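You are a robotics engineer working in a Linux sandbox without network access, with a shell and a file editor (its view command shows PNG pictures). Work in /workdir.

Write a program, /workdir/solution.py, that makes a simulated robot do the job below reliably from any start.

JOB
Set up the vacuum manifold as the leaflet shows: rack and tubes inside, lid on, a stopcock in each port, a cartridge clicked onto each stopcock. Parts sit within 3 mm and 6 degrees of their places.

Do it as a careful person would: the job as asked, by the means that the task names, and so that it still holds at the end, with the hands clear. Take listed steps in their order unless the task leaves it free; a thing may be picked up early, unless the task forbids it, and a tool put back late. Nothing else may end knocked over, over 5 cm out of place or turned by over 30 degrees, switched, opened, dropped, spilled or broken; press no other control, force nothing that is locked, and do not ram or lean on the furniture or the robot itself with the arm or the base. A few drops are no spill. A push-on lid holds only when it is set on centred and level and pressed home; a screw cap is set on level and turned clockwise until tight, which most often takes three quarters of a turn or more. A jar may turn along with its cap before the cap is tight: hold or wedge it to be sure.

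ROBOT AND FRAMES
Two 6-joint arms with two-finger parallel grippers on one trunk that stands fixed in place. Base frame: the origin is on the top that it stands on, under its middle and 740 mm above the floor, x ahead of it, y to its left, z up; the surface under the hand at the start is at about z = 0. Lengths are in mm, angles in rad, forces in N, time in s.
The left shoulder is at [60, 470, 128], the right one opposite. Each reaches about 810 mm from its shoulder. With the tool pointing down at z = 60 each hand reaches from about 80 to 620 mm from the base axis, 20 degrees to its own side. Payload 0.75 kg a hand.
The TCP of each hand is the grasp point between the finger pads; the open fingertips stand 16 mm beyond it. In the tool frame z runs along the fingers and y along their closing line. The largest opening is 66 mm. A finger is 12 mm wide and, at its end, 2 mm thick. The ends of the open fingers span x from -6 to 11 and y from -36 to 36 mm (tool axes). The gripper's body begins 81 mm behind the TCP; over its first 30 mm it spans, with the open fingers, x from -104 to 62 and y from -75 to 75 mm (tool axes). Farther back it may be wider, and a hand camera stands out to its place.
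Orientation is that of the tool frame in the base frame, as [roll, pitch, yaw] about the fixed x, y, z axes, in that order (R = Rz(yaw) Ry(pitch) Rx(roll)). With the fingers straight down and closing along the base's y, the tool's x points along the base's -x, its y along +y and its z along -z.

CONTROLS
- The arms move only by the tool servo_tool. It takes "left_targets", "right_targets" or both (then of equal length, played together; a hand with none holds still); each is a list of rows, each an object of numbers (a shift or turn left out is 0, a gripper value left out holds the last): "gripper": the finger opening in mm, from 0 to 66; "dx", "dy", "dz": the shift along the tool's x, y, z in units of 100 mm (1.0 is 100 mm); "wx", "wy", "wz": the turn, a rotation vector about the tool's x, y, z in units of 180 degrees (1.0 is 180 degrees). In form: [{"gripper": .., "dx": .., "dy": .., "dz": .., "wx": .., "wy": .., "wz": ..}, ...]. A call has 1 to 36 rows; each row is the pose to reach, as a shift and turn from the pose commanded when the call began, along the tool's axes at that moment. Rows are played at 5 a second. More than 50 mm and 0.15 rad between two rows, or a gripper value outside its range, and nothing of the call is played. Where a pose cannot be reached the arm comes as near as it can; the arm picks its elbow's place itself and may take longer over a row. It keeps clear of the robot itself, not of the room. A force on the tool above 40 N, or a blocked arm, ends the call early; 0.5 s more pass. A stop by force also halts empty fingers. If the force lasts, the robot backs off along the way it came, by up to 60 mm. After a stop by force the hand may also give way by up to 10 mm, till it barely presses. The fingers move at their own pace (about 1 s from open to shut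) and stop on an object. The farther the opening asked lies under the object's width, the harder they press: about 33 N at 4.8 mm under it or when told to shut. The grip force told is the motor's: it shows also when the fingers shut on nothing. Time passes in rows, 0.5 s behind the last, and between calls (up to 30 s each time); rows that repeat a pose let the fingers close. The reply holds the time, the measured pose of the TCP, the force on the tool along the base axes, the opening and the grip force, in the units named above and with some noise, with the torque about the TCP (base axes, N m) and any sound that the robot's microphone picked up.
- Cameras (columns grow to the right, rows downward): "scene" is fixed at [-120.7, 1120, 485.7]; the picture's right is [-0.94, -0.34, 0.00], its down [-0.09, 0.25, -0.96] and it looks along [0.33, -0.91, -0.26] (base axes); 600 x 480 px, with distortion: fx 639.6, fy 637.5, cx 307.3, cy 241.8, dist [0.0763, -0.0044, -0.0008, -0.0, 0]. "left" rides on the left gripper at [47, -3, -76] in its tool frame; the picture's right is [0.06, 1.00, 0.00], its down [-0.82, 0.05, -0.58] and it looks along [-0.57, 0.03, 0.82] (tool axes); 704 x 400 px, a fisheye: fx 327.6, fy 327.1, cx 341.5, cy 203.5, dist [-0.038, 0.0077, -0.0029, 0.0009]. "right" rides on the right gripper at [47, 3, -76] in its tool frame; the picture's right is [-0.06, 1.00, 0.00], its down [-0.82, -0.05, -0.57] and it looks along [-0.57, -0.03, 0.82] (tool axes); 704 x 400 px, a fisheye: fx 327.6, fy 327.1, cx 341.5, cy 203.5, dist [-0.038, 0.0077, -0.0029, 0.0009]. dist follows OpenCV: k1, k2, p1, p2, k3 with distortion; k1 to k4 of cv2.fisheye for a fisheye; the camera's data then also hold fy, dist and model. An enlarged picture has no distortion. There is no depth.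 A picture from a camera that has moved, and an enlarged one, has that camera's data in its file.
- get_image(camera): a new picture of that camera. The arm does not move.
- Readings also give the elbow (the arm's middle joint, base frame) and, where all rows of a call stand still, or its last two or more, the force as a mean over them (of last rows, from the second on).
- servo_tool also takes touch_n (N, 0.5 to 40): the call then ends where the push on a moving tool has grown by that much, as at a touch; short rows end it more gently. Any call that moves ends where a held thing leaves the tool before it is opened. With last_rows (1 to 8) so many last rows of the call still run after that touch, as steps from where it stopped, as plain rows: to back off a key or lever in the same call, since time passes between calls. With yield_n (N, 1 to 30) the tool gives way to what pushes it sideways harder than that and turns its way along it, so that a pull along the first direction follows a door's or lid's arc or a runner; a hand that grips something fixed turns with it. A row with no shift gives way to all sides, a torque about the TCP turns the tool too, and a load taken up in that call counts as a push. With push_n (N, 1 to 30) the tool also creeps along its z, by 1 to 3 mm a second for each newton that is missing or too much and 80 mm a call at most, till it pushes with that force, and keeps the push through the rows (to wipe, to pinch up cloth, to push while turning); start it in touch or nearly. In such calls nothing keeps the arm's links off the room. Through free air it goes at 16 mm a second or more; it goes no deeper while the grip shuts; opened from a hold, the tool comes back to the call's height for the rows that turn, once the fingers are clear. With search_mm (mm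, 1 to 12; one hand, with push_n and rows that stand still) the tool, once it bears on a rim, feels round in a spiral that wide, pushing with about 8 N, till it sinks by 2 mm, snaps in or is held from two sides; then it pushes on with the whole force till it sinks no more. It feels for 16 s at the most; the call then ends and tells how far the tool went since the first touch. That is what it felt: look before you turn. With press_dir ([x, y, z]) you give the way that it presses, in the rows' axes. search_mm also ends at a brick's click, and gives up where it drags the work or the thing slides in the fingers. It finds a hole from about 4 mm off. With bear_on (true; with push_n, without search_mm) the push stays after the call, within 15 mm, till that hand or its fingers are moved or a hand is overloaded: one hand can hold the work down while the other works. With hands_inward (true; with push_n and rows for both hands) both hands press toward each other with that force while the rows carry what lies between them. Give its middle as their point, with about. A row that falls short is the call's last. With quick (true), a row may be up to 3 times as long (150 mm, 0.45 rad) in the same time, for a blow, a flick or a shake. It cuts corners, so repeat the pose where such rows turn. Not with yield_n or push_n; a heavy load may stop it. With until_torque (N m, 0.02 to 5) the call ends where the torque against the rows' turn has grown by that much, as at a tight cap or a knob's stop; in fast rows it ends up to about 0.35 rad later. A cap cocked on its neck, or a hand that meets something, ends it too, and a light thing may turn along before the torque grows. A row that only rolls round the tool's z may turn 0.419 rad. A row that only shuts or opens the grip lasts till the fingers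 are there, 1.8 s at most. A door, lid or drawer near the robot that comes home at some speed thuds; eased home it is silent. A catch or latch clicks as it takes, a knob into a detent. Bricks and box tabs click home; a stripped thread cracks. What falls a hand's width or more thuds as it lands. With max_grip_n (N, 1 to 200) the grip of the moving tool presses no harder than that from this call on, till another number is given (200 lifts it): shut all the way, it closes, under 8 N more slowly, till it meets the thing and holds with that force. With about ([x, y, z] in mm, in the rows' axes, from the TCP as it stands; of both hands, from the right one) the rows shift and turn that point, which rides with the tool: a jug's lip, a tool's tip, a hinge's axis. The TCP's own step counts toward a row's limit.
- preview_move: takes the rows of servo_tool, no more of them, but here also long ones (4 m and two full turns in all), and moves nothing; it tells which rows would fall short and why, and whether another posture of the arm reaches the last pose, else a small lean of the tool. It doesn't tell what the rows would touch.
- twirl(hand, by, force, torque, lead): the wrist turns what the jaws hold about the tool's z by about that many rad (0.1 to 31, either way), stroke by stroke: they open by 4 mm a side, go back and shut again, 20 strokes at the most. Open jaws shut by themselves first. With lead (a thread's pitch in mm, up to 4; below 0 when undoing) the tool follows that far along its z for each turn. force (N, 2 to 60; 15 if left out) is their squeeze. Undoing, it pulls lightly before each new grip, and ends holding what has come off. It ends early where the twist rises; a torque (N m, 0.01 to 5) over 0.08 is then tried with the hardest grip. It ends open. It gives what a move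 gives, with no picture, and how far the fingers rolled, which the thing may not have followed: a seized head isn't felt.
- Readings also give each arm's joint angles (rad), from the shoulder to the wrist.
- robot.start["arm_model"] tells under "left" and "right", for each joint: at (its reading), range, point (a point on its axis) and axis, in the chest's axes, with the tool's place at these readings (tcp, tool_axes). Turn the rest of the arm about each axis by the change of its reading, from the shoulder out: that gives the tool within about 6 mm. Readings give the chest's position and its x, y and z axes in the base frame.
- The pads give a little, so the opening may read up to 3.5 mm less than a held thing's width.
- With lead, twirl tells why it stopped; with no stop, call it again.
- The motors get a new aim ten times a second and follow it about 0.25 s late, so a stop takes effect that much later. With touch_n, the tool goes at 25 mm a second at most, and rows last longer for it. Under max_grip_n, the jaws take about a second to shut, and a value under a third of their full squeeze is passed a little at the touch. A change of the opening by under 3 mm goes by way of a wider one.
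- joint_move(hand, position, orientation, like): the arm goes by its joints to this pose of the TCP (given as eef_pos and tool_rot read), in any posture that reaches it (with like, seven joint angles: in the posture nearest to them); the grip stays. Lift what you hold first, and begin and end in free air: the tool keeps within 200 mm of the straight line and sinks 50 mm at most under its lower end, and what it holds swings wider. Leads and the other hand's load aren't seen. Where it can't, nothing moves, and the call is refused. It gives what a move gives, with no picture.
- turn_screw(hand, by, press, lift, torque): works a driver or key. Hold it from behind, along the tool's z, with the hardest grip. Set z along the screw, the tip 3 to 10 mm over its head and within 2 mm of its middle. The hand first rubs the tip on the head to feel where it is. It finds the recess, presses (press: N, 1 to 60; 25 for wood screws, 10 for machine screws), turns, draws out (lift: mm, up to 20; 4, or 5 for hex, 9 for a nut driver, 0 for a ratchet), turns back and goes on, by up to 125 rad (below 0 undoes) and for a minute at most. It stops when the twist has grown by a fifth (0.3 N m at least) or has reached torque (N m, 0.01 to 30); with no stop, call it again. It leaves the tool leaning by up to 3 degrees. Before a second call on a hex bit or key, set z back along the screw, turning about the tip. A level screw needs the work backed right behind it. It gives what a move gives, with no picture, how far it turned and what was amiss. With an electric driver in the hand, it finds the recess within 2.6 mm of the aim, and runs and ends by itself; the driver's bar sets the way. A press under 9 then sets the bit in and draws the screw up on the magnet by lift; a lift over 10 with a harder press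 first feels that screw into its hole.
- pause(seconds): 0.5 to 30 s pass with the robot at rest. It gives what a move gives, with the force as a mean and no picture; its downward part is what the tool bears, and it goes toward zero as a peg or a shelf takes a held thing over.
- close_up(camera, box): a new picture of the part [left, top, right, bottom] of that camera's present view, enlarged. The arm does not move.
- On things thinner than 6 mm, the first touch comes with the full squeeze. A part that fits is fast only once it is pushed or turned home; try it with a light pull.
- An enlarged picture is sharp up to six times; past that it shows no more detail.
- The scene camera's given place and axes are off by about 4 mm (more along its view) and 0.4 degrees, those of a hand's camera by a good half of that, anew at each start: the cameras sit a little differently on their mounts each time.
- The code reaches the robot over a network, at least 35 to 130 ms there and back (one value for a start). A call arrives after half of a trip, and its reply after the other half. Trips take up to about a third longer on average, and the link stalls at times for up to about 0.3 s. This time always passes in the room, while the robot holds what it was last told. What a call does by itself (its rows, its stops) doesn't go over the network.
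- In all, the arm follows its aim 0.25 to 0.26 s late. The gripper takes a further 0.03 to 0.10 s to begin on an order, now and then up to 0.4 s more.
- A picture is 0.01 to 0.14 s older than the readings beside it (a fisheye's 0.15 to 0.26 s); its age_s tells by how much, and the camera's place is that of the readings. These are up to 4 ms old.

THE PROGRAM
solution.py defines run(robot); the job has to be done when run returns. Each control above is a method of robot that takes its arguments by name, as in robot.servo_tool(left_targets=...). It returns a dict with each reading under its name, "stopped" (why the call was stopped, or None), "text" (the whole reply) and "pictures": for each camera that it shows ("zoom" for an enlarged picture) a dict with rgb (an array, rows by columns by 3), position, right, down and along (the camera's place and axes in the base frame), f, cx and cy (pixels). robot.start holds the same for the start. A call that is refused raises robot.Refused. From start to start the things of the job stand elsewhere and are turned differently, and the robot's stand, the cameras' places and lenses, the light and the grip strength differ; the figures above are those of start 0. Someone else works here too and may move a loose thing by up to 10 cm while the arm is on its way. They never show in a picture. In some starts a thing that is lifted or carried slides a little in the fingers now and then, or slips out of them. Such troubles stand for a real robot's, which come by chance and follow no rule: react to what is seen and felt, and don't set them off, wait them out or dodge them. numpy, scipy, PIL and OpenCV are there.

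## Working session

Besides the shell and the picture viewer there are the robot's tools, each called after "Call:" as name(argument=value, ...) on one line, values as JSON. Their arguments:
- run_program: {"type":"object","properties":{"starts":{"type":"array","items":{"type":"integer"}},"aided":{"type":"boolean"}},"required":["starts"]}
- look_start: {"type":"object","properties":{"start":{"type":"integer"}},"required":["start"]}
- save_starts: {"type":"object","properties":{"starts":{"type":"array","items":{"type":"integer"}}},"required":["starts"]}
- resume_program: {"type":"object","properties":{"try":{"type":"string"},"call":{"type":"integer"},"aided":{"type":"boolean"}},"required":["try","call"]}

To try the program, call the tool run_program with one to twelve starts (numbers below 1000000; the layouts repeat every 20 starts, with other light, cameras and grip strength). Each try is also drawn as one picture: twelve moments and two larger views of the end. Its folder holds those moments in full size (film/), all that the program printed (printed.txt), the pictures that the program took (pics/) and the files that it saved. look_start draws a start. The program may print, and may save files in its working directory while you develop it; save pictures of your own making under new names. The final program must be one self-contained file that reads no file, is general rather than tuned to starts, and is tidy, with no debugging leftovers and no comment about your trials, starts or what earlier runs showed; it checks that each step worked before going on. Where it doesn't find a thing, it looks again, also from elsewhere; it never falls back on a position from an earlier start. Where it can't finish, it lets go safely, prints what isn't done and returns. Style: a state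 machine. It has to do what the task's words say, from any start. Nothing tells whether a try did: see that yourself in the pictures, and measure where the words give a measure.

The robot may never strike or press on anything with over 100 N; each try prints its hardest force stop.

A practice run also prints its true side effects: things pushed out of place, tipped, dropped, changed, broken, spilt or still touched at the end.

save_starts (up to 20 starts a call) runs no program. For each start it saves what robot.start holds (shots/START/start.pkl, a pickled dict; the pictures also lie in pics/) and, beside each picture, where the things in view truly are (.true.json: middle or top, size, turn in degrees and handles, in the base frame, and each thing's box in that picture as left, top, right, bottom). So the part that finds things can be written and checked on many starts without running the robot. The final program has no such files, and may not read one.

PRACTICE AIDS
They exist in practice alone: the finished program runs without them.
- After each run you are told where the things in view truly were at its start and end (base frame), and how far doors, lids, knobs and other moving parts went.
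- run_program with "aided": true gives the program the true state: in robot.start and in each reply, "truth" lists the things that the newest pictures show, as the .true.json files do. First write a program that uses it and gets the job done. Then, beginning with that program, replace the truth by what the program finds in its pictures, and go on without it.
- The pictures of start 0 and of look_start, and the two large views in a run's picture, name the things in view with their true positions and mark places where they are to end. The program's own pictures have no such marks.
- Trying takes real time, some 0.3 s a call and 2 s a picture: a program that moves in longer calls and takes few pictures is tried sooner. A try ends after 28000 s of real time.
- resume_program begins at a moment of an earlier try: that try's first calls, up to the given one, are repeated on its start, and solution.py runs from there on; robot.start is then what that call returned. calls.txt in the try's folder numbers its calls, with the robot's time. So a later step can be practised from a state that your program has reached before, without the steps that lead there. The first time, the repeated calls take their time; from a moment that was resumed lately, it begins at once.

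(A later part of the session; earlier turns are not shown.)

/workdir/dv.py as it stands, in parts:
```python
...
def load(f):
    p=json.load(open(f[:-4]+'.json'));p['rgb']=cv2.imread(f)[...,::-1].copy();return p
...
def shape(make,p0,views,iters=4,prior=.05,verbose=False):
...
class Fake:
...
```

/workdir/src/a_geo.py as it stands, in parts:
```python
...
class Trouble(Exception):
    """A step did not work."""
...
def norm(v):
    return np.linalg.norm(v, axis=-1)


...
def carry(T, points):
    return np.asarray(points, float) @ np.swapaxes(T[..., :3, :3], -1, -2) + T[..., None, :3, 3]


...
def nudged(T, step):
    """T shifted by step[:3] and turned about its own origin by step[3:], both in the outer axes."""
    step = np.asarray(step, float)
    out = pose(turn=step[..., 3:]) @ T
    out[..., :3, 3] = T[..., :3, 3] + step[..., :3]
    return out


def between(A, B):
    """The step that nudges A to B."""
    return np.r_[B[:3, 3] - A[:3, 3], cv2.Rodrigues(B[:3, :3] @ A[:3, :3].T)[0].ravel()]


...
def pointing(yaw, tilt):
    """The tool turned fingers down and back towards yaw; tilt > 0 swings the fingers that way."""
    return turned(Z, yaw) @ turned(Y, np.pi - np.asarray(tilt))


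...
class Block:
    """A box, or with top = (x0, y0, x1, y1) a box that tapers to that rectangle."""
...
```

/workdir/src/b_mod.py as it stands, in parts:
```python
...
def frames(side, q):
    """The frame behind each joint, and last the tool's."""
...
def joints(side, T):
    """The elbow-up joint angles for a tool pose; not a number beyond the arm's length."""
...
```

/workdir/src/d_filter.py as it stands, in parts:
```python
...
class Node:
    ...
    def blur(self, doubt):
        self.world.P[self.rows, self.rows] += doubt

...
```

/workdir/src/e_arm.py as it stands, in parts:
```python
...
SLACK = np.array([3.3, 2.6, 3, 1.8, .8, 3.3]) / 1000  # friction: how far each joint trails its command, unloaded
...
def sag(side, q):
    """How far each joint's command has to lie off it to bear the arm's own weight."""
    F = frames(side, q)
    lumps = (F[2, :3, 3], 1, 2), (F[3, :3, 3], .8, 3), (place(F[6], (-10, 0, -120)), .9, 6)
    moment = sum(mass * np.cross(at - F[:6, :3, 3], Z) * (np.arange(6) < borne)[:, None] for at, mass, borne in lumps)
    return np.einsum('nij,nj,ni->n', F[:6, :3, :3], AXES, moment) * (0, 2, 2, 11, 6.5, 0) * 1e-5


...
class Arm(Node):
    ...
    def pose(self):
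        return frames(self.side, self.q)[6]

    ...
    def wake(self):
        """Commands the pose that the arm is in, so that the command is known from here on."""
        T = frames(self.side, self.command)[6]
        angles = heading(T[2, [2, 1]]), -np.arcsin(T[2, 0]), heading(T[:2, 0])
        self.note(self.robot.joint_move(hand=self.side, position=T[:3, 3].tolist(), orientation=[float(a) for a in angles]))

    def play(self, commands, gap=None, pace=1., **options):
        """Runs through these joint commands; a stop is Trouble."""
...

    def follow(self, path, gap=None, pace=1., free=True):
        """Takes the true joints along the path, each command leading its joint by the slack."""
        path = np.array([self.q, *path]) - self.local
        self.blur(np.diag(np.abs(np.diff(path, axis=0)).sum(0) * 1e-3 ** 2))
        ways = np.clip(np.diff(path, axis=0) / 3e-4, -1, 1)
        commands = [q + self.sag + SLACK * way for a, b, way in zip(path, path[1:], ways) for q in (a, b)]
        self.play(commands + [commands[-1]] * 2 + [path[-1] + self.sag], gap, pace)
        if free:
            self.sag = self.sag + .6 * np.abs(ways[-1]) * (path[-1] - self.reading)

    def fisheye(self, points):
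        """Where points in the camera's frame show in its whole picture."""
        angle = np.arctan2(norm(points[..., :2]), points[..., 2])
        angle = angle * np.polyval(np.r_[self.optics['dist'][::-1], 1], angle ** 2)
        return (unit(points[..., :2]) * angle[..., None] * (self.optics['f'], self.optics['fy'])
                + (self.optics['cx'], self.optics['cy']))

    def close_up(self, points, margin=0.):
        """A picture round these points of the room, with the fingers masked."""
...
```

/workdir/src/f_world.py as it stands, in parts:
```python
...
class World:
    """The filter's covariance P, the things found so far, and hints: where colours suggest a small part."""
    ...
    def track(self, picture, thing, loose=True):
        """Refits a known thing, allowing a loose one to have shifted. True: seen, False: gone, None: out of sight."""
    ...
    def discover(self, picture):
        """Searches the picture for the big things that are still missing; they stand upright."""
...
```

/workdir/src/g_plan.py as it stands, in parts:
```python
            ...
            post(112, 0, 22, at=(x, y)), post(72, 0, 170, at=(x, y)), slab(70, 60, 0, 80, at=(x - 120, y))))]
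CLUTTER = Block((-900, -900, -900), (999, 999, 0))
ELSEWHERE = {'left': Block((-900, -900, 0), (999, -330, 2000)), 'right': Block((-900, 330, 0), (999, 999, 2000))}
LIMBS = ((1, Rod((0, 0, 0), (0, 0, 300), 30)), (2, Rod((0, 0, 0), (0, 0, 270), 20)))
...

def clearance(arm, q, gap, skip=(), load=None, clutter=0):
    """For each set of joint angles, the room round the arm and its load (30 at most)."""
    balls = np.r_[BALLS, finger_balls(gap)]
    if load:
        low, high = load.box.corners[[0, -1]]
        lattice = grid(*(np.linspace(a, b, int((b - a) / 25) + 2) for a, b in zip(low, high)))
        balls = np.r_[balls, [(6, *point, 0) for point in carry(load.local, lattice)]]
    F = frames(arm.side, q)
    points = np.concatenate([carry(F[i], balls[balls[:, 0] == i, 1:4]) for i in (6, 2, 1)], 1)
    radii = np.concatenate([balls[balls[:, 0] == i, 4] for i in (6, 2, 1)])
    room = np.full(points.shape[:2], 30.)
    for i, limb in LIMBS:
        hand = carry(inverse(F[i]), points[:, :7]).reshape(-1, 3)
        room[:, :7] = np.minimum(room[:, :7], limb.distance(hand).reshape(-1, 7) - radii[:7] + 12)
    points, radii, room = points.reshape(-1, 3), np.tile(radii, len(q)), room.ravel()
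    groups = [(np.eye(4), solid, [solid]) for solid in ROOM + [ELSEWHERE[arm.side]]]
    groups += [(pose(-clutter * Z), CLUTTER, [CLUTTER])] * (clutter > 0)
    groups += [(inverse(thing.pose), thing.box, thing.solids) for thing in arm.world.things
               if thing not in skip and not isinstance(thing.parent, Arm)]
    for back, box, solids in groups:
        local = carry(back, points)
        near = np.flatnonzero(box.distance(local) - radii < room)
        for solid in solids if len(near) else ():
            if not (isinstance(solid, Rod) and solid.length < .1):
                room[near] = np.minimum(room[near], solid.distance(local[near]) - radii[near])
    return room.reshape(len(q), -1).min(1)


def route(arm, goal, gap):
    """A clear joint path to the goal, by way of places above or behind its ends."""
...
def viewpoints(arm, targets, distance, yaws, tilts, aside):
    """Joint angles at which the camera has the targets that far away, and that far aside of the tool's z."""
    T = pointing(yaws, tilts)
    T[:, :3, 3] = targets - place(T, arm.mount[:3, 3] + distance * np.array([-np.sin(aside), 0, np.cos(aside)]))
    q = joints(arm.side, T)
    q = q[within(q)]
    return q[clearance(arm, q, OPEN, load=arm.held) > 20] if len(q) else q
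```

```bash
cd /workdir; cat dv.py t2.py t3.py alltrue.py; cat solution.py; ls runs
```

```text
import json,pickle,glob,sys,time
for _f in sorted(glob.glob('/workdir/src/[a-y]_*.py')): exec(compile(open(_f).read(),_f,'exec'))
from mont import mont
import lib
np.set_printoptions(precision=2,suppress=True,linewidth=200)
def load(f):
    p=json.load(open(f[:-4]+'.json'));p['rgb']=cv2.imread(f)[...,::-1].copy();return p
def edger(solids,pic,px=5):
    return lambda M: outline(solids,inverse(M)[:3,3],max(px*norm(M[:3,3])/pic.f,.3))
def overlay(rgb,pic,items,k=1.,crop=False,gamma=1):
    img=(255*(rgb[...,::-1]/255.)**gamma).astype(np.uint8);img=cv2.resize(img,None,fx=k,fy=k,interpolation=cv2.INTER_CUBIC if k>1 else cv2.INTER_AREA);al=[]
    for it in items:
        solids,M=it[:2];col=it[2] if len(it)>2 else (0,255,0)
        P=outline(solids,inverse(M)[:3,3],max(5*norm(M[:3,3])/pic.f/k,.2))[0];u=pic.pixels(carry(M,P));u=(u[pic.shows(u)]+.5)*k-.5;al.append(u)
        for p in u: cv2.circle(img,(int(p[0]*16),int(p[1]*16)),10,col,-1,cv2.LINE_AA,4)
    if crop and len(np.concatenate(al)):
        u=np.concatenate(al);a=np.maximum(u.min(0)-25,0).astype(int);b=(u.max(0)+25).astype(int);img=img[a[1]:b[1],a[0]:b[0]]
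    return img
def shape(make,p0,views,iters=4,prior=.05,verbose=False):
    "views: dicts pic,M,S,(M0),(args); joint refinement of shape parameters"
    from scipy.spatial import cKDTree
    p=np.array(p0,float)
    for it in range(iters):
        A=np.eye(len(p))*prior;b=prior*(np.array(p0)-p)
        for v in views:
            pic=v['pic'];mk=lambda p:make(*p,**v.get('args',{}));sol=mk(p);M0=v.get('M0',v['M'])
            F=Fit(pic,edger(sol,pic),v['M'],M0,v['S'],(6,3,2))
            if not F.count: continue
            M=v['M']=F.M;v['fit']=F;eye=inverse(M)[:3,3]
            P,T,S,C=edger(sol,pic)(M);Q=carry(M,P);at=pic.pixels(Q);k=pic.shows(at);P,T,S,C,Q,at=P[k],T[k],S[k],C[k],Q[k],at[k]
            al=unit(pic.pixels(carry(M,P+.1*T))-at);n=al[:,::-1]*[-1,1];n*=np.sign(((pic.pixels(carry(M,P+.1*S))-at)*n).sum(1))[:,None]
            off,st=Fit.peaks(pic,at,al,n,C,8);sg=3 if it<iters-2 else 1.5;w=st/(1+(off/sg)**2)**2;j=w.argmax(1);r=np.arange(len(P));w=w[r,j];e=off[r,j]
            sl=np.c_[n,-(n*Q[:,:2]).sum(1)/Q[:,2]]*pic.f/Q[:,2:];J=np.c_[sl,np.cross(Q-M[:3,3],sl)];Js=[]
            def cloud(sol):
                E=[x for s in sol for x in s.edges(eye,.25)];return np.concatenate([x[0] for x in E]),np.concatenate([x[1] for x in E])
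            for i in range(len(p)):
                pp=p.copy();pp[i]+=.1;Pc,Tc=cloud(mk(pp));jj=cKDTree(Pc).query(P)[1];d=Pc[jj]-P;d-=(d*Tc[jj]).sum(1)[:,None]*Tc[jj];d[norm(d)>.4]=0;d[norm(d)<.006]=0
                Js.append(((d@M[:3,:3].T)*sl).sum(1)/.1)
            Js=np.array(Js).T;W=w*.15;Si=np.linalg.inv(v['S']);Hi=np.linalg.inv((J.T*W)@J+Si);B=(Js.T*W)@J
            A+=(Js.T*W)@Js-B@Hi@B.T;b+=(Js.T*W)@e-B@Hi@((J.T*W)@e-Si@between(M0,M))
        p+=np.linalg.solve(A,b)
        if verbose: print(p)
    return p,np.sqrt(np.diag(np.linalg.inv(A)))
class Fake:
    def __init__(s,st): s.start=pickle.load(open(f'/workdir/shots/{st%20}/start.pkl','rb'))
COL={'tank':(0,255,0),'rack':(0,255,255),'lid':(0,0,255),'tube tray':(255,0,255),'parts tray':(255,255,0),'tube':(0,128,255),'stopcock':(255,0,0),'cartridge':(0,0,255),'leaflet':(0,200,0),'fingertips':(0,255,0)}
def draw(rgb,pic,w,k=1.,gamma=.8,only=None):
    img=(255*(rgb[...,::-1]/255.)**gamma).astype(np.uint8);img=cv2.resize(img,None,fx=k,fy=k,interpolation=cv2.INTER_CUBIC if k>1 else cv2.INTER_AREA)
    for t in w.things:
        M=t.seen_from(pic.arm.lens)[0]
        if M[2,3]<20 or (only and t.kind not in only) or w.share(pic,t.kind,M,t)==0: continue
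        P=w.edges(pic,t.kind,t)(M)[0];u=pic.pixels(carry(M,P));u=(u[pic.shows(u)]+.5)*k-.5
        for p in u[::1 if k>.8 else 2]: cv2.circle(img,(int(p[0]*16),int(p[1]*16)),10,COL[t.kind],-1,cv2.LINE_AA,4)
    return img
from dv import *
from alltrue import things
NM={'vacuum tank':'tank','collection rack':'rack','manifold lid':'lid'}
def replay(st,verbose=True):
    w=World();R=Fake(st);arms={s:Arm(w,R,s) for s in SHOULDERS};ims=[];views=[]
    for i,f in enumerate(sorted(glob.glob(f'runs/011_start{st}/pics/*zoom.png'))):
        p=load(f);a=arms['left' if i<3 else 'right'];a.gap=66;t=time.time();pic=a.develop(p)
        r=[(th.kind[:6],w.track(pic,th)) for th in sorted(w.things,key=lambda t:-t.box.size)];n=len(w.things)
        w.discover(pic)
        if verbose: print(i,[f'{k}{"+" if v else "-"}' for k,v in r if v is not None],'new',[t.kind for t in w.things[n:] if t.kind!='tube'],round(time.time()-t,1))
        ims.append(draw(p['rgb'],pic,w,.7));views.append((a,p))
    o=''
    for t in things(st%20):
        if t['name'] in NM:
            th=w.the(NM[t['name']])
            if th: W=th.pose;o+=f"{th.kind} {(place(W,(0,-10*(th.kind=='tank'),0))-(*t['centre'][:2],t['foot_top_z'][0])).round(1)} {(heading(W[:3,0])/DEG-t['yaw']+90)%360-90:.1f} | "
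            else: o+=t['name']+' MISSING | '
    print(st,o,[(w.the(k).pose[:2,3].round(0).tolist(),round(heading(w.the(k).pose[:3,0])/DEG)) for k in BIG[:2] if w.the(k)])
    if verbose:
        for a in arms.values(): print(a.local/DEG,np.sqrt(np.diag(w.P)[a.rows])/DEG,between(a.mount,a.lens.local)*[1,1,1,57,57,57])
    return w,ims,views
if __name__=='__main__':
    for st in map(int,sys.argv[1:]):
        w,ims,views=replay(st,len(sys.argv)<3);mont(ims,4,'v/a.png');pickle.dump((w.P,),open('v/x.pkl','wb'))
from t2 import *
import lib
def gather(kind,name,files,lim=25):
    V=[]
    for f in files:
        st=int(f.split('start')[1].split('/')[0]);p=load(f)
        if p['rgb'].shape[0]!=704: continue
        C=camera_pose(p);T=[t for t in things(st%20) if t['name']==name][0]
        W=pose((*T['centre'][:2],T['foot_top_z'][0]),Z*T['yaw']*DEG)
        if kind=='tank': W=W@pose((0,10,0))
        M=inverse(C)@W;pic=Picture(p,None);pic.cover(jaws(66),inverse(lib.MOUNT['left']),4)
        if M[2,3]<80: continue
        u=pic.pixels(carry(M,edger(SHAPES[kind],pic)(M)[0]))
        if pic.shows(u).mean()<.6: continue
        R=twice(C).T;S=R@spread(10,2.5)@R.T
        P=pic.sift(kind,nudged(M+np.zeros((1500,1,1)),RANDOM.multivariate_normal(np.zeros(6),S,1500)),S/3,(6,6,4,3,2,1.3))
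        F=Fit(pic,edger(SHAPES[kind],pic),P[0],M,S,(8,5,3))
        if F.count and F.matched>.45: V.append(dict(pic=pic,M=F.M,M0=M,S=S,rgb=p['rgb'],f=f,q=F.matched))
    V.sort(key=lambda v:norm(v['M'][:3,3]));print(kind,len(V),[(int(norm(v['M'][:3,3])),round(float(v['q']),2)) for v in V]);return V
near=sorted(sum([glob.glob(f'runs/{r}/pics/*zoom.png') for r in('006_start13','007_start1','009_start2','010_start2')],[]))
far=sorted(glob.glob('runs/011_start4[0468]/pics/*zoom.png'))
def show(V,mk,p,n=6,k=1,out='v/a.png'): mont([overlay(v['rgb'],v['pic'],[(mk(*p),v['M'])],k,True,.7) for v in V[:n]],3,out)
if __name__=='__main__':
    V=gather('rack','collection rack',near+far)[:12]
    def mk(b=3,l0=12,l1=15.6,t0=51,t1=54.5,px=98.5,py=18,wx=97,wy=12,wt=1.5,tx=8.5,ty=6,top=96,r=8.7,s1=22,s2=52,s3=82,r2=8.7):
        SL=(-s3,-s2,-s1,s1,s2,s3)
        return [slab(99,33,0,b,'blue',False),slab(px,py,l0,l1,'blue'),slab(px,py,t0,t1,'blue'),*(slab(wt,wy,b,t0,'blue',at=(x,0)) for x in(-wx,0,wx)),slab(tx,ty,t1,top,'blue'),*(disc(r,t1,'blue',(x,0)) for x in SL),*(disc(r2,l1,'blue',(x,0)) for x in SL)]
    p,sd=shape(mk,mk.__defaults__,V,7);print(dict(zip(mk.__code__.co_varnames,p.round(1).tolist())),sd,[round(float(v['fit'].matched),2) for v in V]);show(V,mk,p)
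import json,pickle
def things(s):
    T={}
    for c in ('scene','left','right'):
        for t in json.load(open(f'shots/{s}/pics/000_{c}.true.json'))['things']:
            T[(t['name'],tuple(t['centre']))]=t
    return list(T.values())
if __name__=='__main__':
  for s in range(20):
    d=pickle.load(open(f'shots/{s}/start.pkl','rb'))
    p=d['pictures']['scene']
    print('==',s,p['position'],p['f'],p['rgb'].shape,d['pictures']['left']['f'],d['left_eef_pos'],d['right_eef_pos'])
    by={}
    for t in things(s): by.setdefault(t['name'],[]).append(t)
    for n,l in by.items():
        print('  ',n,l[0]['size'],' '.join('(%d,%d,%d|%d,%d)'%(*t['centre'],t['yaw'],t['tilt']) for t in l))
import sys; sys.path.insert(0,'/workdir')
from dv import *
class W: pass
def run(robot):
    w=W();w.P=np.zeros((0,0));w.nodes=[];w.things=[];w.blind=0
    a=Arm(w,robot,'right');a.wake();log=[]
    q=joints('right',pose((350,-330,220))@pointing(.4,0));a.follow([q]);sg=np.ones(6)
    def rec(k): log.append((k,a.command.copy(),a.reading.copy(),a.force))
    T=frames('right',q)[6];t=time.time()
    for name,d,ss in (('t',np.array([.6,.5,-.6,0,0,0]),(.04,.09,.14,.19,.28,.45)),('r',np.array([0,0,0,.7,.7,0]),(.0004,.0009,.0018,.004))):
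      for st in ss:
        big=12 if name=='t' else .06
        a.play([joints('right',nudged(T,-d*big))]);a.play([q]*3);rec(f'{name}{st}')
        for i in range(7):
            a.play([joints('right',nudged(T,d*st*(i*12+j))) for j in list(range(1,13))+[12]]);rec(f'{name}{st}')
    print(time.time()-t)
    pickle.dump(log,open('log.pkl','wb'))
002_start1
003_start4
004_start2
005_start1
005_start10
005_start13
005_start2
005_start22
005_start33
006_start13
007_start1
008_start1
008_start2
008_start21
009_start2
010_start2
011_start40
011_start42
011_start44
011_start46
011_start48
011_start52
011_start55
011_start58
012_start41
013_start41
```

View /workdir/start0/pics/000_scene.png

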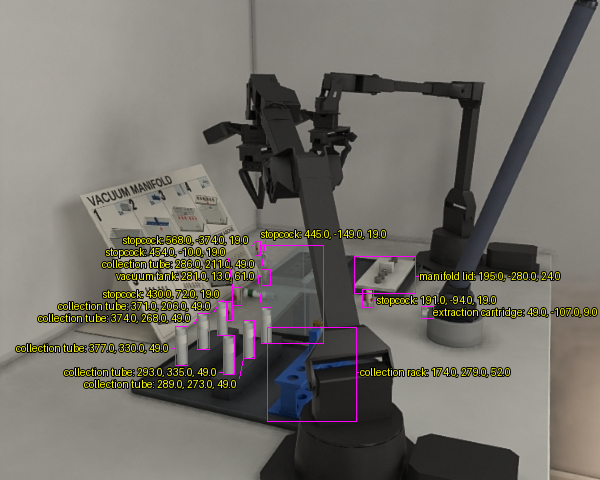

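```bash
cd /workdir; python3 t2.py 42; cat mont.py lib.py meas.py; ls runs/*/pics | grep -c zoom.png; for r in runs/*; do echo $r $(ls $r/pics | grep -c 'zoom.png'); done
```

```text
0 [] new ['tube tray', 'rack'] 7.1
1 ['tube t+', 'rack-', 'tube+', 'tube+', 'tube+', 'tube+', 'tube+', 'tube+'] new ['parts tray', 'tank'] 3.5
2 ['tube t+', 'parts +', 'tank-', 'rack-', 'tube+', 'tube+', 'tube+', 'tube+', 'tube+', 'tube+'] new ['lid'] 2.6
3 ['tube t+', 'parts +', 'tank-', 'lid+', 'rack+', 'tube+'] new [] 2.6
4 ['parts +', 'tank-', 'lid+'] new [] 1.3
5 ['tube t+', 'parts +', 'tank+', 'lid+'] new [] 1.4
6 ['tube t+', 'parts +', 'tank-', 'lid+'] new [] 1.0
7 ['parts +', 'lid+'] new [] 0.5
42 tank [ 5.2 -1.3  1.5] -0.4 | rack [6.7 1.2 1.1] 179.8 | lid [ 4.9 -1.9 -0.3] 179.5 |  [([355.0, 269.0], 0), ([352.0, -281.0], 0)]
[ 0.32 -0.07  0.78 -0.1  -0.35  0.89] [0.19 0.28 0.35 0.19 0.24 0.3 ] [ 0.55 -1.19 -2.03  0.36 -0.29  0.12]
[ 0.01 -0.51 -0.1  -0.54 -0.38  0.38] [0.22 0.31 0.29 0.17 0.28 0.23] [-0.47  0.93 -2.2   0.04  0.23  0.07]
import cv2,numpy as np,sys
def mont(files,cols,out,scale=1.0,labels=None):
    ims=[cv2.imread(f) if isinstance(f,str) else f for f in files]
    h=max(i.shape[0] for i in ims);w=max(i.shape[1] for i in ims)
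    rows=(len(ims)+cols-1)//cols
    M=np.zeros((rows*h,cols*w,3),np.uint8)
    for k,i in enumerate(ims):
        i=i.copy()
        cv2.putText(i,str(labels[k] if labels else k),(5,20),0,0.7,(0,255,255),2)
        M[k//cols*h:k//cols*h+i.shape[0],k%cols*w:k%cols*w+i.shape[1]]=i
    if scale!=1: M=cv2.resize(M,None,fx=scale,fy=scale,interpolation=cv2.INTER_AREA if scale<1 else cv2.INTER_CUBIC)
    cv2.imwrite(out,M)
if __name__=='__main__':
    mont(sys.argv[4:],int(sys.argv[2]),sys.argv[1],float(sys.argv[3]),[f.split('/')[-1][:-4] for f in sys.argv[4:]])
import numpy as np, cv2, pickle, json, time
from scipy.spatial.transform import Rotation as Ro
np.set_printoptions(precision=2,suppress=True,linewidth=200)
def unit(v):
    v=np.asarray(v,float); return v/np.linalg.norm(v,axis=-1,keepdims=True)
def rv(v): return Ro.from_rotvec(v).as_matrix()
def logR(R): return Ro.from_matrix(R).as_rotvec()
def Rz(a): return rv([0,0,a])
def Ry(a): return rv([0,a,0])
def Rx(a): return rv([a,0,0])
def pose(R,p):
    T=np.eye(4);T[:3,:3]=R;T[:3,3]=p;return T
def inv(T): return pose(T[:3,:3].T,-T[:3,:3].T@T[:3,3])
def xf(T,P): return np.asarray(P,float)@T[:3,:3].T+T[:3,3]
def down(yaw=0,tilt=0):
    "yaw: heading of the hand (its -x), tilt>0: fingers point forward"
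    return Rz(yaw)@Ry(-tilt)@np.diag([-1.,1,-1])
SH={'left':np.array([60,470,128.]),'right':np.array([60,-470,128.])}
UP,FORE,HAND,OFF=305.94,300.,199.7,0.1974
def rdpose(r,h): return pose(Ro.from_euler('xyz',r[h+'_tool_rot']).as_matrix(),r[h+'_eef_pos'])
def rdq(r,h): return np.array(r[h+'_joint angles'])[[0,1,3,4,5,6]]
class Cam:
    def __init__(s,p):
        s.T=pose(Ro.from_matrix(np.c_[p['right'],p['down'],p['along']]).as_matrix(),p['position'])
        s.f=np.array([p['f'],p.get('fy',p['f'])]);s.c=np.array([p['cx'],p['cy']]);s.model=p.get('model');s.k=p.get('dist');s.rgb=p.get('rgb')
    def projc(s,q):
        if s.model=='fisheye':
            r=np.hypot(q[...,0],q[...,1])+1e-9;th=np.arctan2(r,q[...,2]);k=s.k
            td=th*(1+k[0]*th**2+k[1]*th**4+k[2]*th**6+k[3]*th**8)
            return q[...,:2]*(td/r)[...,None]*s.f+s.c
        u=q[...,:2]/q[...,2:]
        if s.model=='radial':
            k=s.k;x,y=u[...,0],u[...,1];r2=x*x+y*y;g=1+k[0]*r2+k[1]*r2**2+k[4]*r2**3
            u=np.stack([x*g+2*k[2]*x*y+k[3]*(r2+2*x*x),y*g+k[2]*(r2+2*y*y)+2*k[3]*x*y],-1)
        return u*s.f+s.c
    def proj(s,P): return s.projc(xf(inv(s.T),P))
    def rayc(s,uv):
        u=(np.asarray(uv,float)-s.c)/s.f
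        if s.model=='fisheye':
            td=np.linalg.norm(u,axis=-1)+1e-9;th=td.copy();k=s.k
            for _ in range(8): th=td/(1+k[0]*th**2+k[1]*th**4+k[2]*th**6+k[3]*th**8)
            return np.concatenate([u*(np.sin(th)/td)[...,None],np.cos(th)[...,None]],-1)
        if s.model=='radial':
            v=u.copy()
            for _ in range(8): v=v+u-(s.projc(np.concatenate([v,np.ones_like(v[...,:1])],-1))-s.c)/s.f
            u=v
        return unit(np.concatenate([u,np.ones_like(u[...,:1])],-1))
    def ray(s,uv): return s.rayc(uv)@s.T[:3,:3].T
    def onz(s,uv,z):
        d=s.ray(uv);return s.T[:3,3]+d*((z-s.T[2,3])/d[...,2:])
def loadcam(f):
    p=json.load(open(f[:-4]+'.json'));p['rgb']=cv2.imread(f)[...,::-1].copy();return Cam(p)
class Dev:
    def __init__(s,robot):
        s.r=robot;s.last=robot.start;s.cmd={h:rdpose(robot.start,h) for h in SH};s.log=[];s.n=0
    def rec(s,r,**k):
        if 'left_eef_pos' in r: s.last=r
        s.n+=1
        d={a:b for a,b in r.items() if a!='pictures'};d.update(k);d['n']=s.n;d['cmd']={h:s.cmd[h].copy() for h in SH};s.log.append(d);return r
    def meas(s,h): return rdpose(s.last,h)
    def go(s,h,T,step=40,grip=None,hold=0,**kw):
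        A=s.cmd[h];D=inv(A)@T;w=logR(D[:3,:3])
        n=int(max(np.linalg.norm(D[:3,3])/step,np.linalg.norm(w)/0.13))+1
        ts=list(np.arange(1,n+1)/n)+[1]*hold
        rows=[dict(zip(('dx','dy','dz','wx','wy','wz'),map(float,np.r_[D[:3,3]*t/100,w*t/np.pi]))) for t in ts]
        if grip is not None: rows[0]['gripper']=grip
        r=s.r.servo_tool(**{h+'_targets':rows},**kw);s.cmd[h]=T.copy()
        if r['stopped']:
            print('STOP',r['stopped']);s.cmd[h]=rdpose(r,h)
        return s.rec(r,hand=h)
    def img(s,c):
        r=s.rec(s.r.get_image(camera=c),cam=c);return Cam(r['pictures'][c])
    def zoom(s,c,box):
        r=s.rec(s.r.close_up(camera=c,box=[int(b) for b in box]),cam=c,box=box);return Cam(r['pictures']['zoom'])
    def save(s): pickle.dump(s.log,open('log.pkl','wb'))
def fk(h,q,full=False):
    s=1 if h=='right' else -1
    A=Rz(s*q[0]);el=SH[h]+A@np.array([np.sin(q[1]+OFF),0,np.cos(q[1]+OFF)])*UP
    F=A@Ry(q[1]+q[2]);wr=el+F[:,2]*FORE
    R=F@Rz(q[3])@Ry(q[4])@Rz(s*q[5])
    T=pose(R,wr+R[:,2]*HAND)
    return (T,el,wr) if full else T
LO=np.array([-3.05,-1.81,0.035,-3.05,-1.83,-3.05]);HI=np.array([3.05,1.22,3.1,3.05,2.199,3.05])
def ik(h,T):
    s=1 if h=='right' else -1
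    w=T[:3,3]-T[:3,2]*HAND-SH[h];az=np.arctan2(w[1],w[0]);L=np.linalg.norm(w)
    c=(L*L-UP*UP-FORE*FORE)/(2*UP*FORE)
    if abs(c)>1: return None
    b=np.arccos(c);a=np.arctan2(np.hypot(w[0],w[1]),w[2])-np.arctan2(FORE*np.sin(b),UP+FORE*np.cos(b))
    q1=a-OFF;q2=b+OFF
    M=(Rz(az)@Ry(q1+q2)).T@T[:3,:3]
    q=np.array([s*az,q1,q2,np.arctan2(M[1,2],M[0,2]),np.arccos(np.clip(M[2,2],-1,1)),s*np.arctan2(M[2,1],-M[2,0])])
    return q if (q>=LO).all() and (q<=HI).all() else None
CAMP=np.array([47,0,-76.])
def view(target,dist,yaw,tilt,off=0.25):
    "tool pose whose camera sees target at dist, off rad above the picture's middle"
    R=down(yaw,tilt);a=0.61-off
    return pose(R,np.array(target)-R@(CAMP+dist*np.array([-np.sin(a),0,np.cos(a)])))

def zoomat(d,c,P,half,cam=None):
    cam=cam or Cam(d.r.start['pictures'][c])
    if c!='scene' and cam is None: raise ValueError
    u=cam.proj(P);s=max(half*cam.f[0]/np.linalg.norm(P-cam.T[:3,3]),30)
    H,W=cam.rgb.shape[:2]
    return d.zoom(c,[max(u[0]-s,0),max(u[1]-s,0),min(u[0]+s,W),min(u[1]+s,H)])
MOUNT={'left':pose(rv([-.4900,-.4625,1.4600]),[47,-2.8,-75.7]),'right':pose(rv([-.4692,-.4982,1.5744]),[47,2.8,-75.3])}
def chain(h,q):
    "joint points (6,3), axes (6,3), tool pose"
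    s=1 if h=='right' else -1
    A=Rz(s*q[0]);el=SH[h]+A@np.array([np.sin(q[1]+OFF),0,np.cos(q[1]+OFF)])*UP
    F=A@Ry(q[1]+q[2]);wr=el+F[:,2]*FORE;G=F@Rz(q[3]);R=G@Ry(q[4])@Rz(s*q[5])
    return np.array([SH[h],SH[h],el,wr,wr,wr]),np.array([[0,0,s],A[:,1],A[:,1],F[:,2],G[:,1],s*R[:,2]]),pose(R,wr+R[:,2]*HAND)
def jac(h,q):
    O,A,T=chain(h,q);return np.c_[np.cross(A,T[:3,3]-O),A].T
def gravity(h,q):
    O,A,T=chain(h,q);t=np.zeros(6)
    for m,p,n in((.8,O[1]*.35+O[2]*.65,2),(.8,O[2]*.4+O[3]*.6,3),(.9,xf(T,[-8,0,-125]),6)):
        t[:n]+=(np.cross(p-O[:n],[0,0,-9.81*m])*A[:n]).sum(1)/1000
    return t
from lib import *
import sys
def grid(f,out,box=None,k=1):
    im=cv2.imread(f)
    x0=y0=0
    if box: x0,y0=box[:2];im=im[box[1]:box[3],box[0]:box[2]]
    im=cv2.resize(im,None,fx=k,fy=k,interpolation=cv2.INTER_CUBIC)
    st=50 if k<2 else 20
    for x in range((x0//st+1)*st,x0+int(im.shape[1]/k),st):
        X=int((x-x0+.5)*k);cv2.line(im,(X,0),(X,8),(0,255,255));cv2.putText(im,str(x),(X-10,20),0,.35,(0,255,255))
    for y in range((y0//st+1)*st,y0+int(im.shape[0]/k),st):
        Y=int((y-y0+.5)*k);cv2.line(im,(0,Y),(8,Y),(0,255,255));cv2.putText(im,str(y),(10,Y+3),0,.35,(0,255,255))
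    cv2.imwrite(out,im)
def ortho(cam,T,z,xr,yr,k=4):
    X,Y=np.meshgrid(np.arange(xr[0]*k,xr[1]*k)/k,np.arange(yr[1]*k,yr[0]*k,-1)/k)
    u=cam.proj(xf(T,np.stack([X,Y,0*X+z],-1))).astype(np.float32)
    im=cv2.remap(cam.rgb[...,::-1].copy(),u[...,0],u[...,1],cv2.INTER_CUBIC)
    for x in range(-(-xr[0]//10)*10,xr[1],10):
        a=(x-xr[0])*k;cv2.line(im,(a,0),(a,8),(0,255,255))
        if x%20==0: cv2.putText(im,str(x),(a-10,20),0,.35,(0,255,255))
    for y in range(-(-yr[0]//10)*10,yr[1],10):
        a=(yr[1]-y)*k;cv2.line(im,(0,a),(8,a),(0,255,255));cv2.putText(im,str(y),(10,a+3),0,.35,(0,255,255))
    return im
150
runs/002_start1 0
runs/003_start4 12
runs/004_start2 0
runs/005_start1 1
runs/005_start10 1
runs/005_start13 1
runs/005_start2 1
runs/005_start22 1
runs/005_start33 1
runs/006_start13 19
runs/007_start1 13
runs/008_start1 0
runs/008_start2 0
runs/008_start21 0
runs/009_start2 15
runs/010_start2 21
runs/011_start40 8
runs/011_start42 8
runs/011_start44 8
runs/011_start46 8
runs/011_start48 8
runs/011_start52 8
runs/011_start55 8
runs/011_start58 8
runs/012_start41 0
runs/013_start41 0
```

View /workdir/v/a.png

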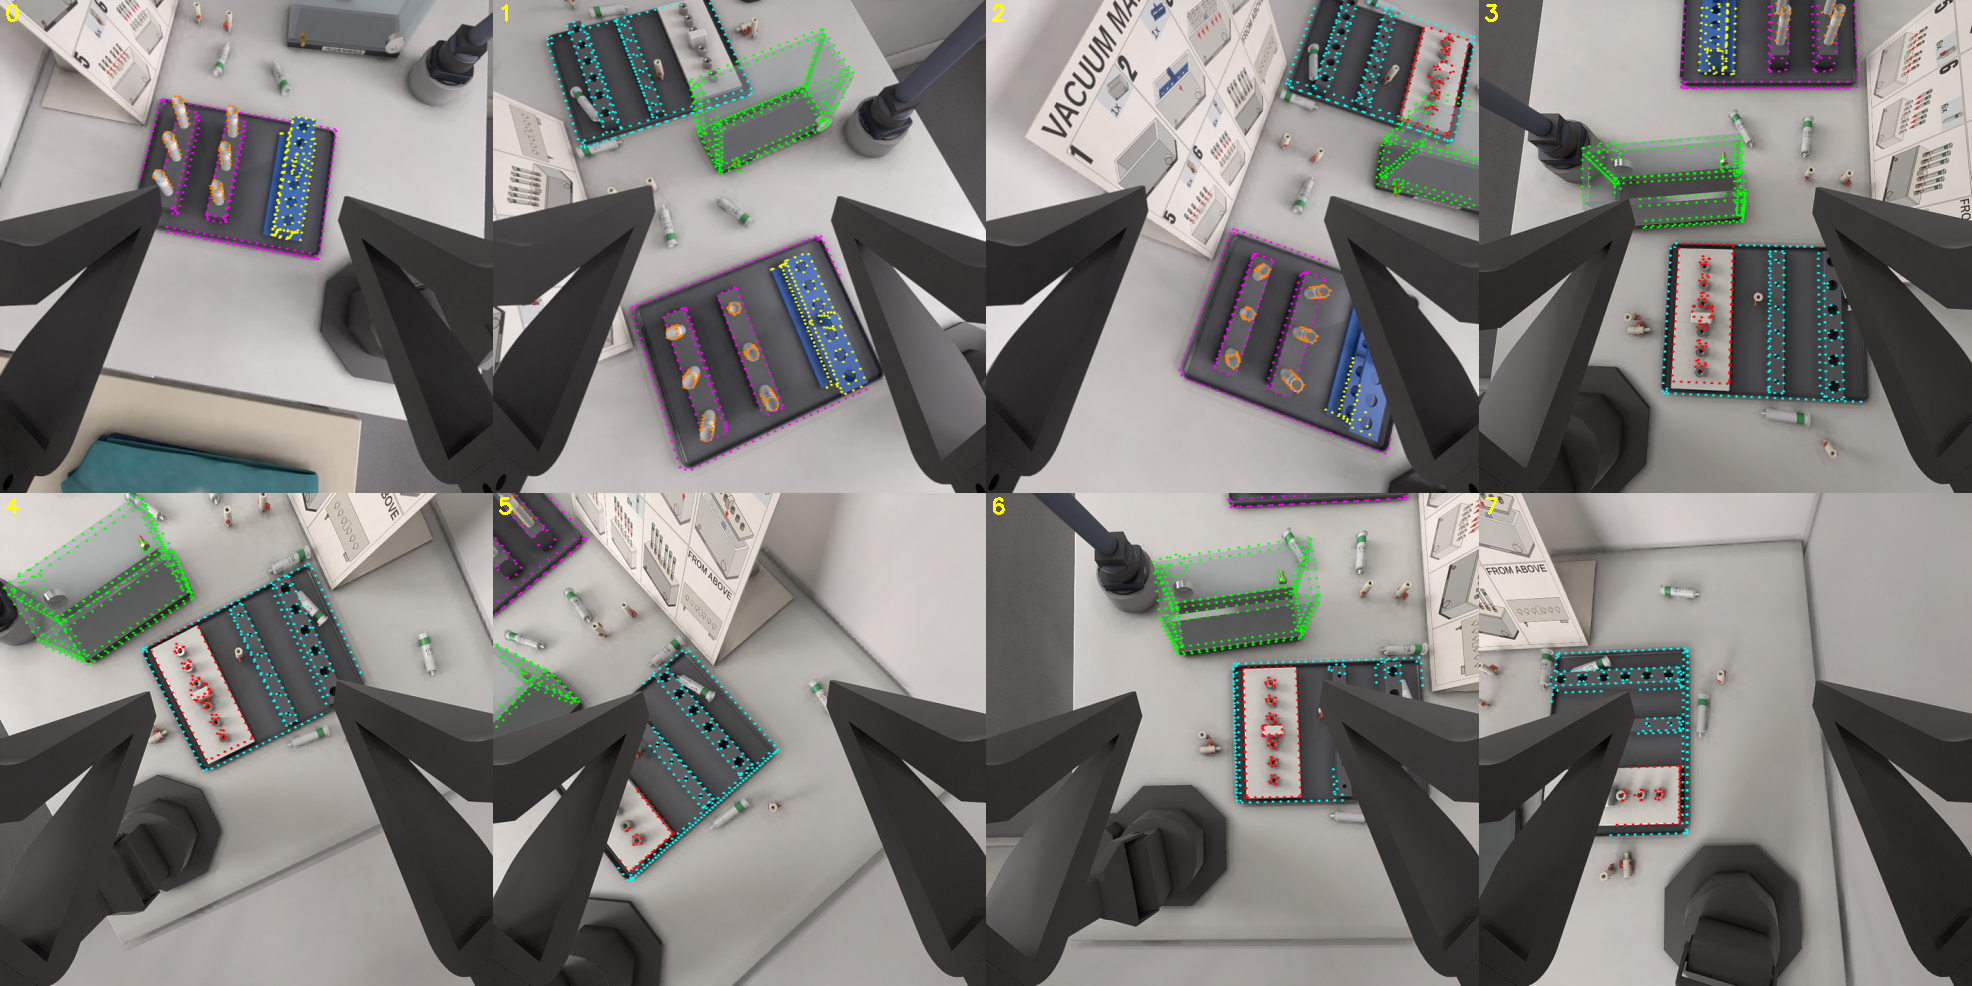

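```bash
cd /workdir; python3 - <<'E'
import re
s=open('src/e_arm.py').read()
a=s.index('    def follow(');b=s.index('    def fisheye(')
s=s[:a]+'''    def lead(self, reading, way):
        """The command that brings the joints to this reading when they move that way."""
        droop = sag(self.side, reading)
        return reading + droop + self.trim + way * (SLACK + .5 * np.abs(droop))

    def follow(self, path, gap=None, pace=1., free=True, **options):
        """Takes the true joints along the path; in free air it learns how far they fall short."""
        path = np.array([self.q, *path]) - self.local
        self.blur(np.diag(np.abs(np.diff(path, axis=0)).sum(0) * 1e-3 ** 2))
        ways = np.clip(np.diff(path, axis=0) / 1e-4, -1, 1)
        commands = [self.lead(reading, way) for reading, way in zip(path[1:], ways)]
        self.play(commands + [commands[-1]] * 2 + [self.lead(path[-1], 0)], gap, pace, **options)
        if free:
            self.trim = self.trim + .25 * np.abs(ways[-1]) * (path[-1] - self.reading)

    def glide(self, T, step=2., **options):
        """Takes the tool straight to that pose, step mm a row."""
        whole = between(self.pose, T)
        rows = int(max(norm(whole[:3]), 200 * norm(whole[3:]), 12) / step) + 1
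        path = joints(self.side, nudged(self.pose + np.zeros((rows, 1, 1)), np.linspace(0, whole, rows + 1)[1:]))
        if not np.isfinite(path).all() or np.abs(np.diff(np.r_[[self.q], path], axis=0)).max() > .5:
            raise Trouble(f'the {self.side} arm cannot go straight there')
        self.follow(path, **options)

'''+s[b:]
open('src/e_arm.py','w').write(s)
s=open('src/g_plan.py').read()
s=s.replace("def clearance(arm, q, gap, skip=(), load=None, clutter=0):","def clearance(arm, q, gap, skip=(), load=None, clutter=True):")
s=s.replace("groups += [(pose(-clutter * Z), CLUTTER, [CLUTTER])] * (clutter > 0)","groups += [(pose(-arm.world.clutter * Z), CLUTTER, [CLUTTER])] * clutter")
open('src/g_plan.py','w').write(s)
E
cat > /tmp/a.py <<'E'
import sys; sys.path.insert(0,'/workdir')
from dv import *
for side in SHOULDERS:
  q=joints(side,pose((350,300*(1 if side=='left' else -1),250))@pointing(0,0));print(q,sag(side,q)*1000)
L=pickle.load(open('/workdir/runs/012_start41/log.pkl','rb'));print(L[:2])
for st in range(20):
    d=Fake(st).start;print(st,d['left_eef_pos'],d['right_eef_pos'])
E
python3 /tmp/a.py
```

```text
[-0.53 -0.08  1.59  0.    1.63 -0.53] [  0.   -12.32 -10.34   0.5   -0.5    0.  ]
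[ 0.53 -0.08  1.59 -0.    1.63  0.53] [  0.   -12.32 -10.34  -0.5   -0.5   -0.  ]
[('plain', array([ 0.45, -0.12,  1.74, -0.  ,  1.53,  0.05]), array([ 0.45, -0.13,  1.74, -0.01,  1.53,  0.05]), array([0.2, 0.3, 1.5])), ('plain', array([ 0.45, -0.12,  1.74, -0.  ,  1.53,  0.05]), array([ 0.45, -0.12,  1.74, -0.  ,  1.53,  0.05]), array([0.7, 1. , 0.4]))]
0 [347.0, 62.3, 253.2] [329.1, -258.6, 255.4]
1 [286.9, 27.6, 252.9] [308.3, -282.9, 322.5]
2 [300.1, 470.6, 324.0] [292.1, -299.4, 331.7]
3 [287.8, 21.0, 252.7] [343.4, -238.0, 255.7]
4 [286.4, 36.5, 254.1] [406.7, -361.3, 256.5]
5 [300.2, 469.4, 324.2] [302.6, -442.5, 344.4]
6 [395.6, 468.5, 248.1] [321.8, -266.8, 256.7]
7 [395.8, 469.4, 299.3] [300.7, -291.1, 306.2]
8 [287.5, 23.9, 254.2] [338.2, -292.0, 286.4]
9 [299.7, 470.1, 315.4] [314.4, -390.9, 321.0]
10 [395.3, 472.2, 249.5] [295.0, -340.0, 256.6]
11 [286.5, 35.2, 253.2] [291.7, -300.6, 344.1]
12 [396.3, 470.3, 298.1] [310.3, -281.5, 304.4]
13 [286.9, 29.2, 253.3] [390.8, -379.4, 255.6]
14 [286.3, 34.0, 254.6] [331.1, -254.6, 256.8]
15 [287.7, 20.3, 253.9] [316.5, -314.8, 281.3]
16 [300.2, 471.3, 323.1] [301.2, -366.1, 328.4]
17 [300.2, 470.9, 324.0] [257.1, -330.7, 374.7]
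18 [396.2, 468.6, 287.5] [321.3, -405.4, 295.0]
19 [300.0, 469.7, 324.0] [270.5, -228.5, 333.3]
```

```bash
cd /workdir; cat > solution.py <<'E'
import sys; sys.path.insert(0,'/workdir')
from dv import *
def run(robot):
    w=World();arms={s:Arm(w,robot,s) for s in SHOULDERS};log=[];errs=[]
    ROOM.append(Block((470,-230,0),(760,230,275),top=(610,-230,760,230)))
    def go(a,q):
        p=route(a,q,66)
        if p is None: print('no route');return False
        a.follow(p,66);errs.append(np.r_[between(frames(a.side,q)[6],a.pose)*[1,1,1,1e3,1e3,1e3]]);return True
    def park(a): go(a,joints(a.side,pose((300,SHOULDERS[a.side][1],330))@pointing(0,0)))
    def snap(a,pts,tag,m=0):
        pic=a.close_up(pts,m)
        for th in sorted(w.things,key=lambda t:-t.box.size):
            if th.kind!='tube': w.track(pic,th)
        w.discover(pic);log.append((a.side,tag,a.lens.pose))
    def view(a,target,d,yaw,tilt,aside=22*DEG):
        n=200;y=yaw+RANDOM.normal(0,.25,n)*np.linspace(0,2,n);t=tilt+RANDOM.normal(0,.15,n)*np.linspace(0,2,n)
        q=viewpoints(a,np.array(target,float),d,y,t,aside)
        return len(q) and go(a,q[0])
    for a in arms.values(): a.wake();park(a)
    L,R=arms['left'],arms['right']
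    for a,tg,yaw in ((L,(330,270,0),-.4),(L,(330,40,0),-1.1),(L,(500,50,100),-.7),(R,(330,-20,0),1.1),(R,(500,-50,100),.7),(R,(330,-270,0),.4)):
        if a is R and len(log)==3: park(L)
        if view(a,tg,520,yaw,-.4): snap(a,[tg],'survey',200)
    print([t.kind for t in w.things if t.kind!='tube']);w.clutter=70
    def orbit(a,kind,d,views):
        th=w.the(kind)
        if not th: return
        for yaw,tilt in views:
            if view(a,th.middle,d,yaw,tilt): snap(a,carry(th.pose,th.box.corners),kind,5)
    orbit(R,'lid',230,((0,0),(1.5,.3),(.7,.6),(0,.7),(-1,0)))
    orbit(R,'parts tray',330,((0,0),(1.2,.4)))
    orbit(R,'tank',280,((1,0),(1,.6),(.3,.5),(1.8,.5)))
    park(R)
    orbit(L,'tank',280,((-1,0),(-1,.6),(-.3,.5),(-1.8,.5)))
    orbit(L,'rack',220,((0,0),(-1.5,.3),(-.7,.6),(-1.5,.8),(3,0),(3,.5),(-2.3,.5)))
    orbit(L,'tube tray',330,((0,0),(-1.2,.4)))
    orbit(L,'tube',150,((0,0),(-1.2,.5),(-.5,.9)))
    print(np.array(errs).std(0),np.abs(np.array(errs)).max(0),L.trim*1e3,R.trim*1e3)
    pickle.dump((log,{t.kind:t.pose for t in w.things},{s:(a.local,a.lens.local,a.mount) for s,a in arms.items()}),open('log.pkl','wb'))
E
```

```text
(no output)
```

Call:
run_program(starts=[42,44])

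```text
start 42: the program ran to its end; ended at 5 s after 4 calls; force stops 0; side effects: none; picture: runs/014_start42/film.png
truly, at the start (base frame, mm): vacuum tank middle [190.0, -66.0, 61.0], turned -174.0 degrees; collection rack middle [250.0, 270.0, 52.0], turned -90.0 degrees; collection tube middle [365.0, 332.0, 49.0], turned -90.0 degrees; collection tube middle [365.0, 270.0, 49.0], turned -90.0 degrees; collection tube middle [365.0, 208.0, 49.0], turned -90.0 degrees; collection tube middle [450.0, 332.0, 49.0], turned -90.0 degrees; collection tube middle [450.0, 270.0, 49.0], turned -90.0 degrees; collection tube middle [450.0, 208.0, 49.0], turned -90.0 degrees; manifold lid middle [245.0, -280.0, 24.0], turned -90.0 degrees; stopcock middle [482.0, -42.0, 19.0], turned 29.0 degrees; stopcock middle [420.0, -31.0, 19.0], turned 145.0 degrees; stopcock middle [137.0, -303.0, 5.0], turned -85.0 degrees; stopcock middle [131.0, -284.0, 19.0], turned 72.0 degrees; stopcock middle [332.0, -249.0, 23.0], turned -17.0 degrees; stopcock middle [447.0, -467.0, 19.0], turned 55.0 degrees; extraction cartridge middle [416.0, 39.0, 9.0], turned -5.0 degrees
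truly, at the end (base frame, mm): vacuum tank middle [190.0, -66.0, 61.0], turned -174.0 degrees; collection rack middle [250.0, 270.0, 52.0], turned -90.0 degrees; collection tube middle [365.0, 332.0, 49.0], turned -90.0 degrees; collection tube middle [365.0, 270.0, 49.0], turned -90.0 degrees; collection tube middle [365.0, 208.0, 49.0], turned -90.0 degrees; collection tube middle [450.0, 332.0, 49.0], turned -90.0 degrees; collection tube middle [450.0, 270.0, 49.0], turned -90.0 degrees; collection tube middle [450.0, 208.0, 49.0], turned -90.0 degrees; manifold lid middle [245.0, -280.0, 24.0], turned -90.0 degrees; stopcock middle [482.0, -42.0, 19.0], turned 29.0 degrees; stopcock middle [420.0, -31.0, 19.0], turned 145.0 degrees; stopcock middle [137.0, -303.0, 5.0], turned -85.0 degrees; stopcock middle [131.0, -284.0, 19.0], turned 72.0 degrees; stopcock middle [332.0, -249.0, 23.0], turned -17.0 degrees; stopcock middle [447.0, -467.0, 19.0], turned 55.0 degrees; extraction cartridge middle [416.0, 39.0, 9.0], turned -5.0 degrees
no route
[]
[0.5  0.3  0.7  1.09 0.   2.59] [0.9  0.7  1.1  1.59 0.   3.59] [ 0.02 -0.63  0.27 -0.16  0.36 -0.43] [-1.06 -0.23  1.16  0.42 -0.94 -0.02]

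start 44: the program ran to its end; ended at 5 s after 3 calls; force stops 0; side effects: none; picture: runs/014_start44/film.png
truly, at the start (base frame, mm): vacuum tank middle [333.0, 7.0, 61.0], turned -173.0 degrees; collection rack middle [181.0, 258.0, 52.0], turned -96.0 degrees; collection tube middle [302.0, 307.0, 49.0], turned -96.0 degrees; collection tube middle [295.0, 245.0, 49.0], turned -96.0 degrees; collection tube middle [288.0, 184.0, 49.0], turned -96.0 degrees; collection tube middle [386.0, 297.0, 49.0], turned -96.0 degrees; collection tube middle [380.0, 236.0, 49.0], turned -96.0 degrees; collection tube middle [373.0, 174.0, 49.0], turned -96.0 degrees; manifold lid middle [245.0, -280.0, 24.0], turned -90.0 degrees; stopcock middle [120.0, -135.0, 19.0], turned -70.0 degrees; stopcock middle [531.0, -397.0, 12.0], turned 85.0 degrees; stopcock middle [412.0, -96.0, 19.0], turned -167.0 degrees; stopcock middle [487.0, -26.0, 19.0], turned -56.0 degrees; stopcock middle [406.0, -301.0, 23.0], turned -155.0 degrees; stopcock middle [322.0, -156.0, 19.0], turned -49.0 degrees; extraction cartridge middle [405.0, -242.0, 12.0], turned -23.0 degrees
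truly, at the end (base frame, mm): vacuum tank middle [333.0, 7.0, 61.0], turned -173.0 degrees; collection rack middle [181.0, 258.0, 52.0], turned -96.0 degrees; collection tube middle [302.0, 307.0, 49.0], turned -96.0 degrees; collection tube middle [295.0, 245.0, 49.0], turned -96.0 degrees; collection tube middle [288.0, 184.0, 49.0], turned -96.0 degrees; collection tube middle [386.0, 297.0, 49.0], turned -96.0 degrees; collection tube middle [380.0, 236.0, 49.0], turned -96.0 degrees; collection tube middle [373.0, 174.0, 49.0], turned -96.0 degrees; manifold lid middle [245.0, -280.0, 24.0], turned -90.0 degrees; stopcock middle [120.0, -135.0, 19.0], turned -70.0 degrees; stopcock middle [531.0, -397.0, 12.0], turned 85.0 degrees; stopcock middle [412.0, -96.0, 19.0], turned -167.0 degrees; stopcock middle [487.0, -26.0, 19.0], turned -56.0 degrees; stopcock middle [406.0, -301.0, 23.0], turned -155.0 degrees; stopcock middle [322.0, -156.0, 19.0], turned -49.0 degrees; extraction cartridge middle [405.0, -242.0, 12.0], turned -23.0 degrees
no route
no route
[]
[0. 0. 0. 0. 0. 0.] [1.5  0.1  1.6  0.4  2.   3.59] [0. 0. 0. 0. 0. 0.] [ 0.19  1.05  0.53 -0.11 -1.08 -0.74]
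```

```bash
cd /workdir; python3 - <<'E'
s=open('src/g_plan.py').read()
s=s.replace("CLUTTER = Block((-900, -900, -900), (999, 999, 0))\n","")
s=s.replace("    groups += [(pose(-arm.world.clutter * Z), CLUTTER, [CLUTTER])] * clutter\n","")
s=s.replace("""    room = np.full(points.shape[:2], 30.)
""","""    room = np.minimum(points[..., 2] - radii - arm.world.clutter * clutter, 30)
    room[:, -4:] = 30
""")
open('src/g_plan.py','w').write(s)
E
cat > /tmp/a.py <<'E'
import sys; sys.path.insert(0,'/workdir')
from dv import *
for st in (2,4,0):
  w=World();R=Fake(st);arms={s:Arm(w,R,s) for s in SHOULDERS}
  for a in arms.values():
    q=joints(a.side,pose((300,SHOULDERS[a.side][1],330))@pointing(0,0));t=time.time();print(route(a,q,66),time.time()-t,clearance(a,np.array([q,a.q]),66))
    print(len(viewpoints(a,np.array((330,0,0)),520,RANDOM.uniform(-3,3,200),RANDOM.uniform(-1,0,200),.38)))
E
python3 /tmp/a.py
```

```text
[array([ 0.  , -0.34,  1.57,  0.  ,  1.91,  0.  ])] 0.029366016387939453 [30.   27.74]
26
[array([ 0.  , -0.34,  1.57,  0.  ,  1.91,  0.  ])] 0.03448343276977539 [30. 30.]
21
[array([ 0.  , -0.34,  1.57,  0.  ,  1.91,  0.  ])] 0.033529043197631836 [ 30.   -42.79]
18
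[array([ 0.  , -0.34,  1.57,  0.  ,  1.91,  0.  ])] 0.0301969051361084 [ 30.   -39.97]
21
[array([ 0.  , -0.34,  1.57,  0.  ,  1.91,  0.  ])] 0.03325319290161133 [ 30.   -43.67]
32
[array([ 0.  , -0.34,  1.57,  0.  ,  1.91,  0.  ])] 0.03081965446472168 [ 30.   -41.24]
19
```

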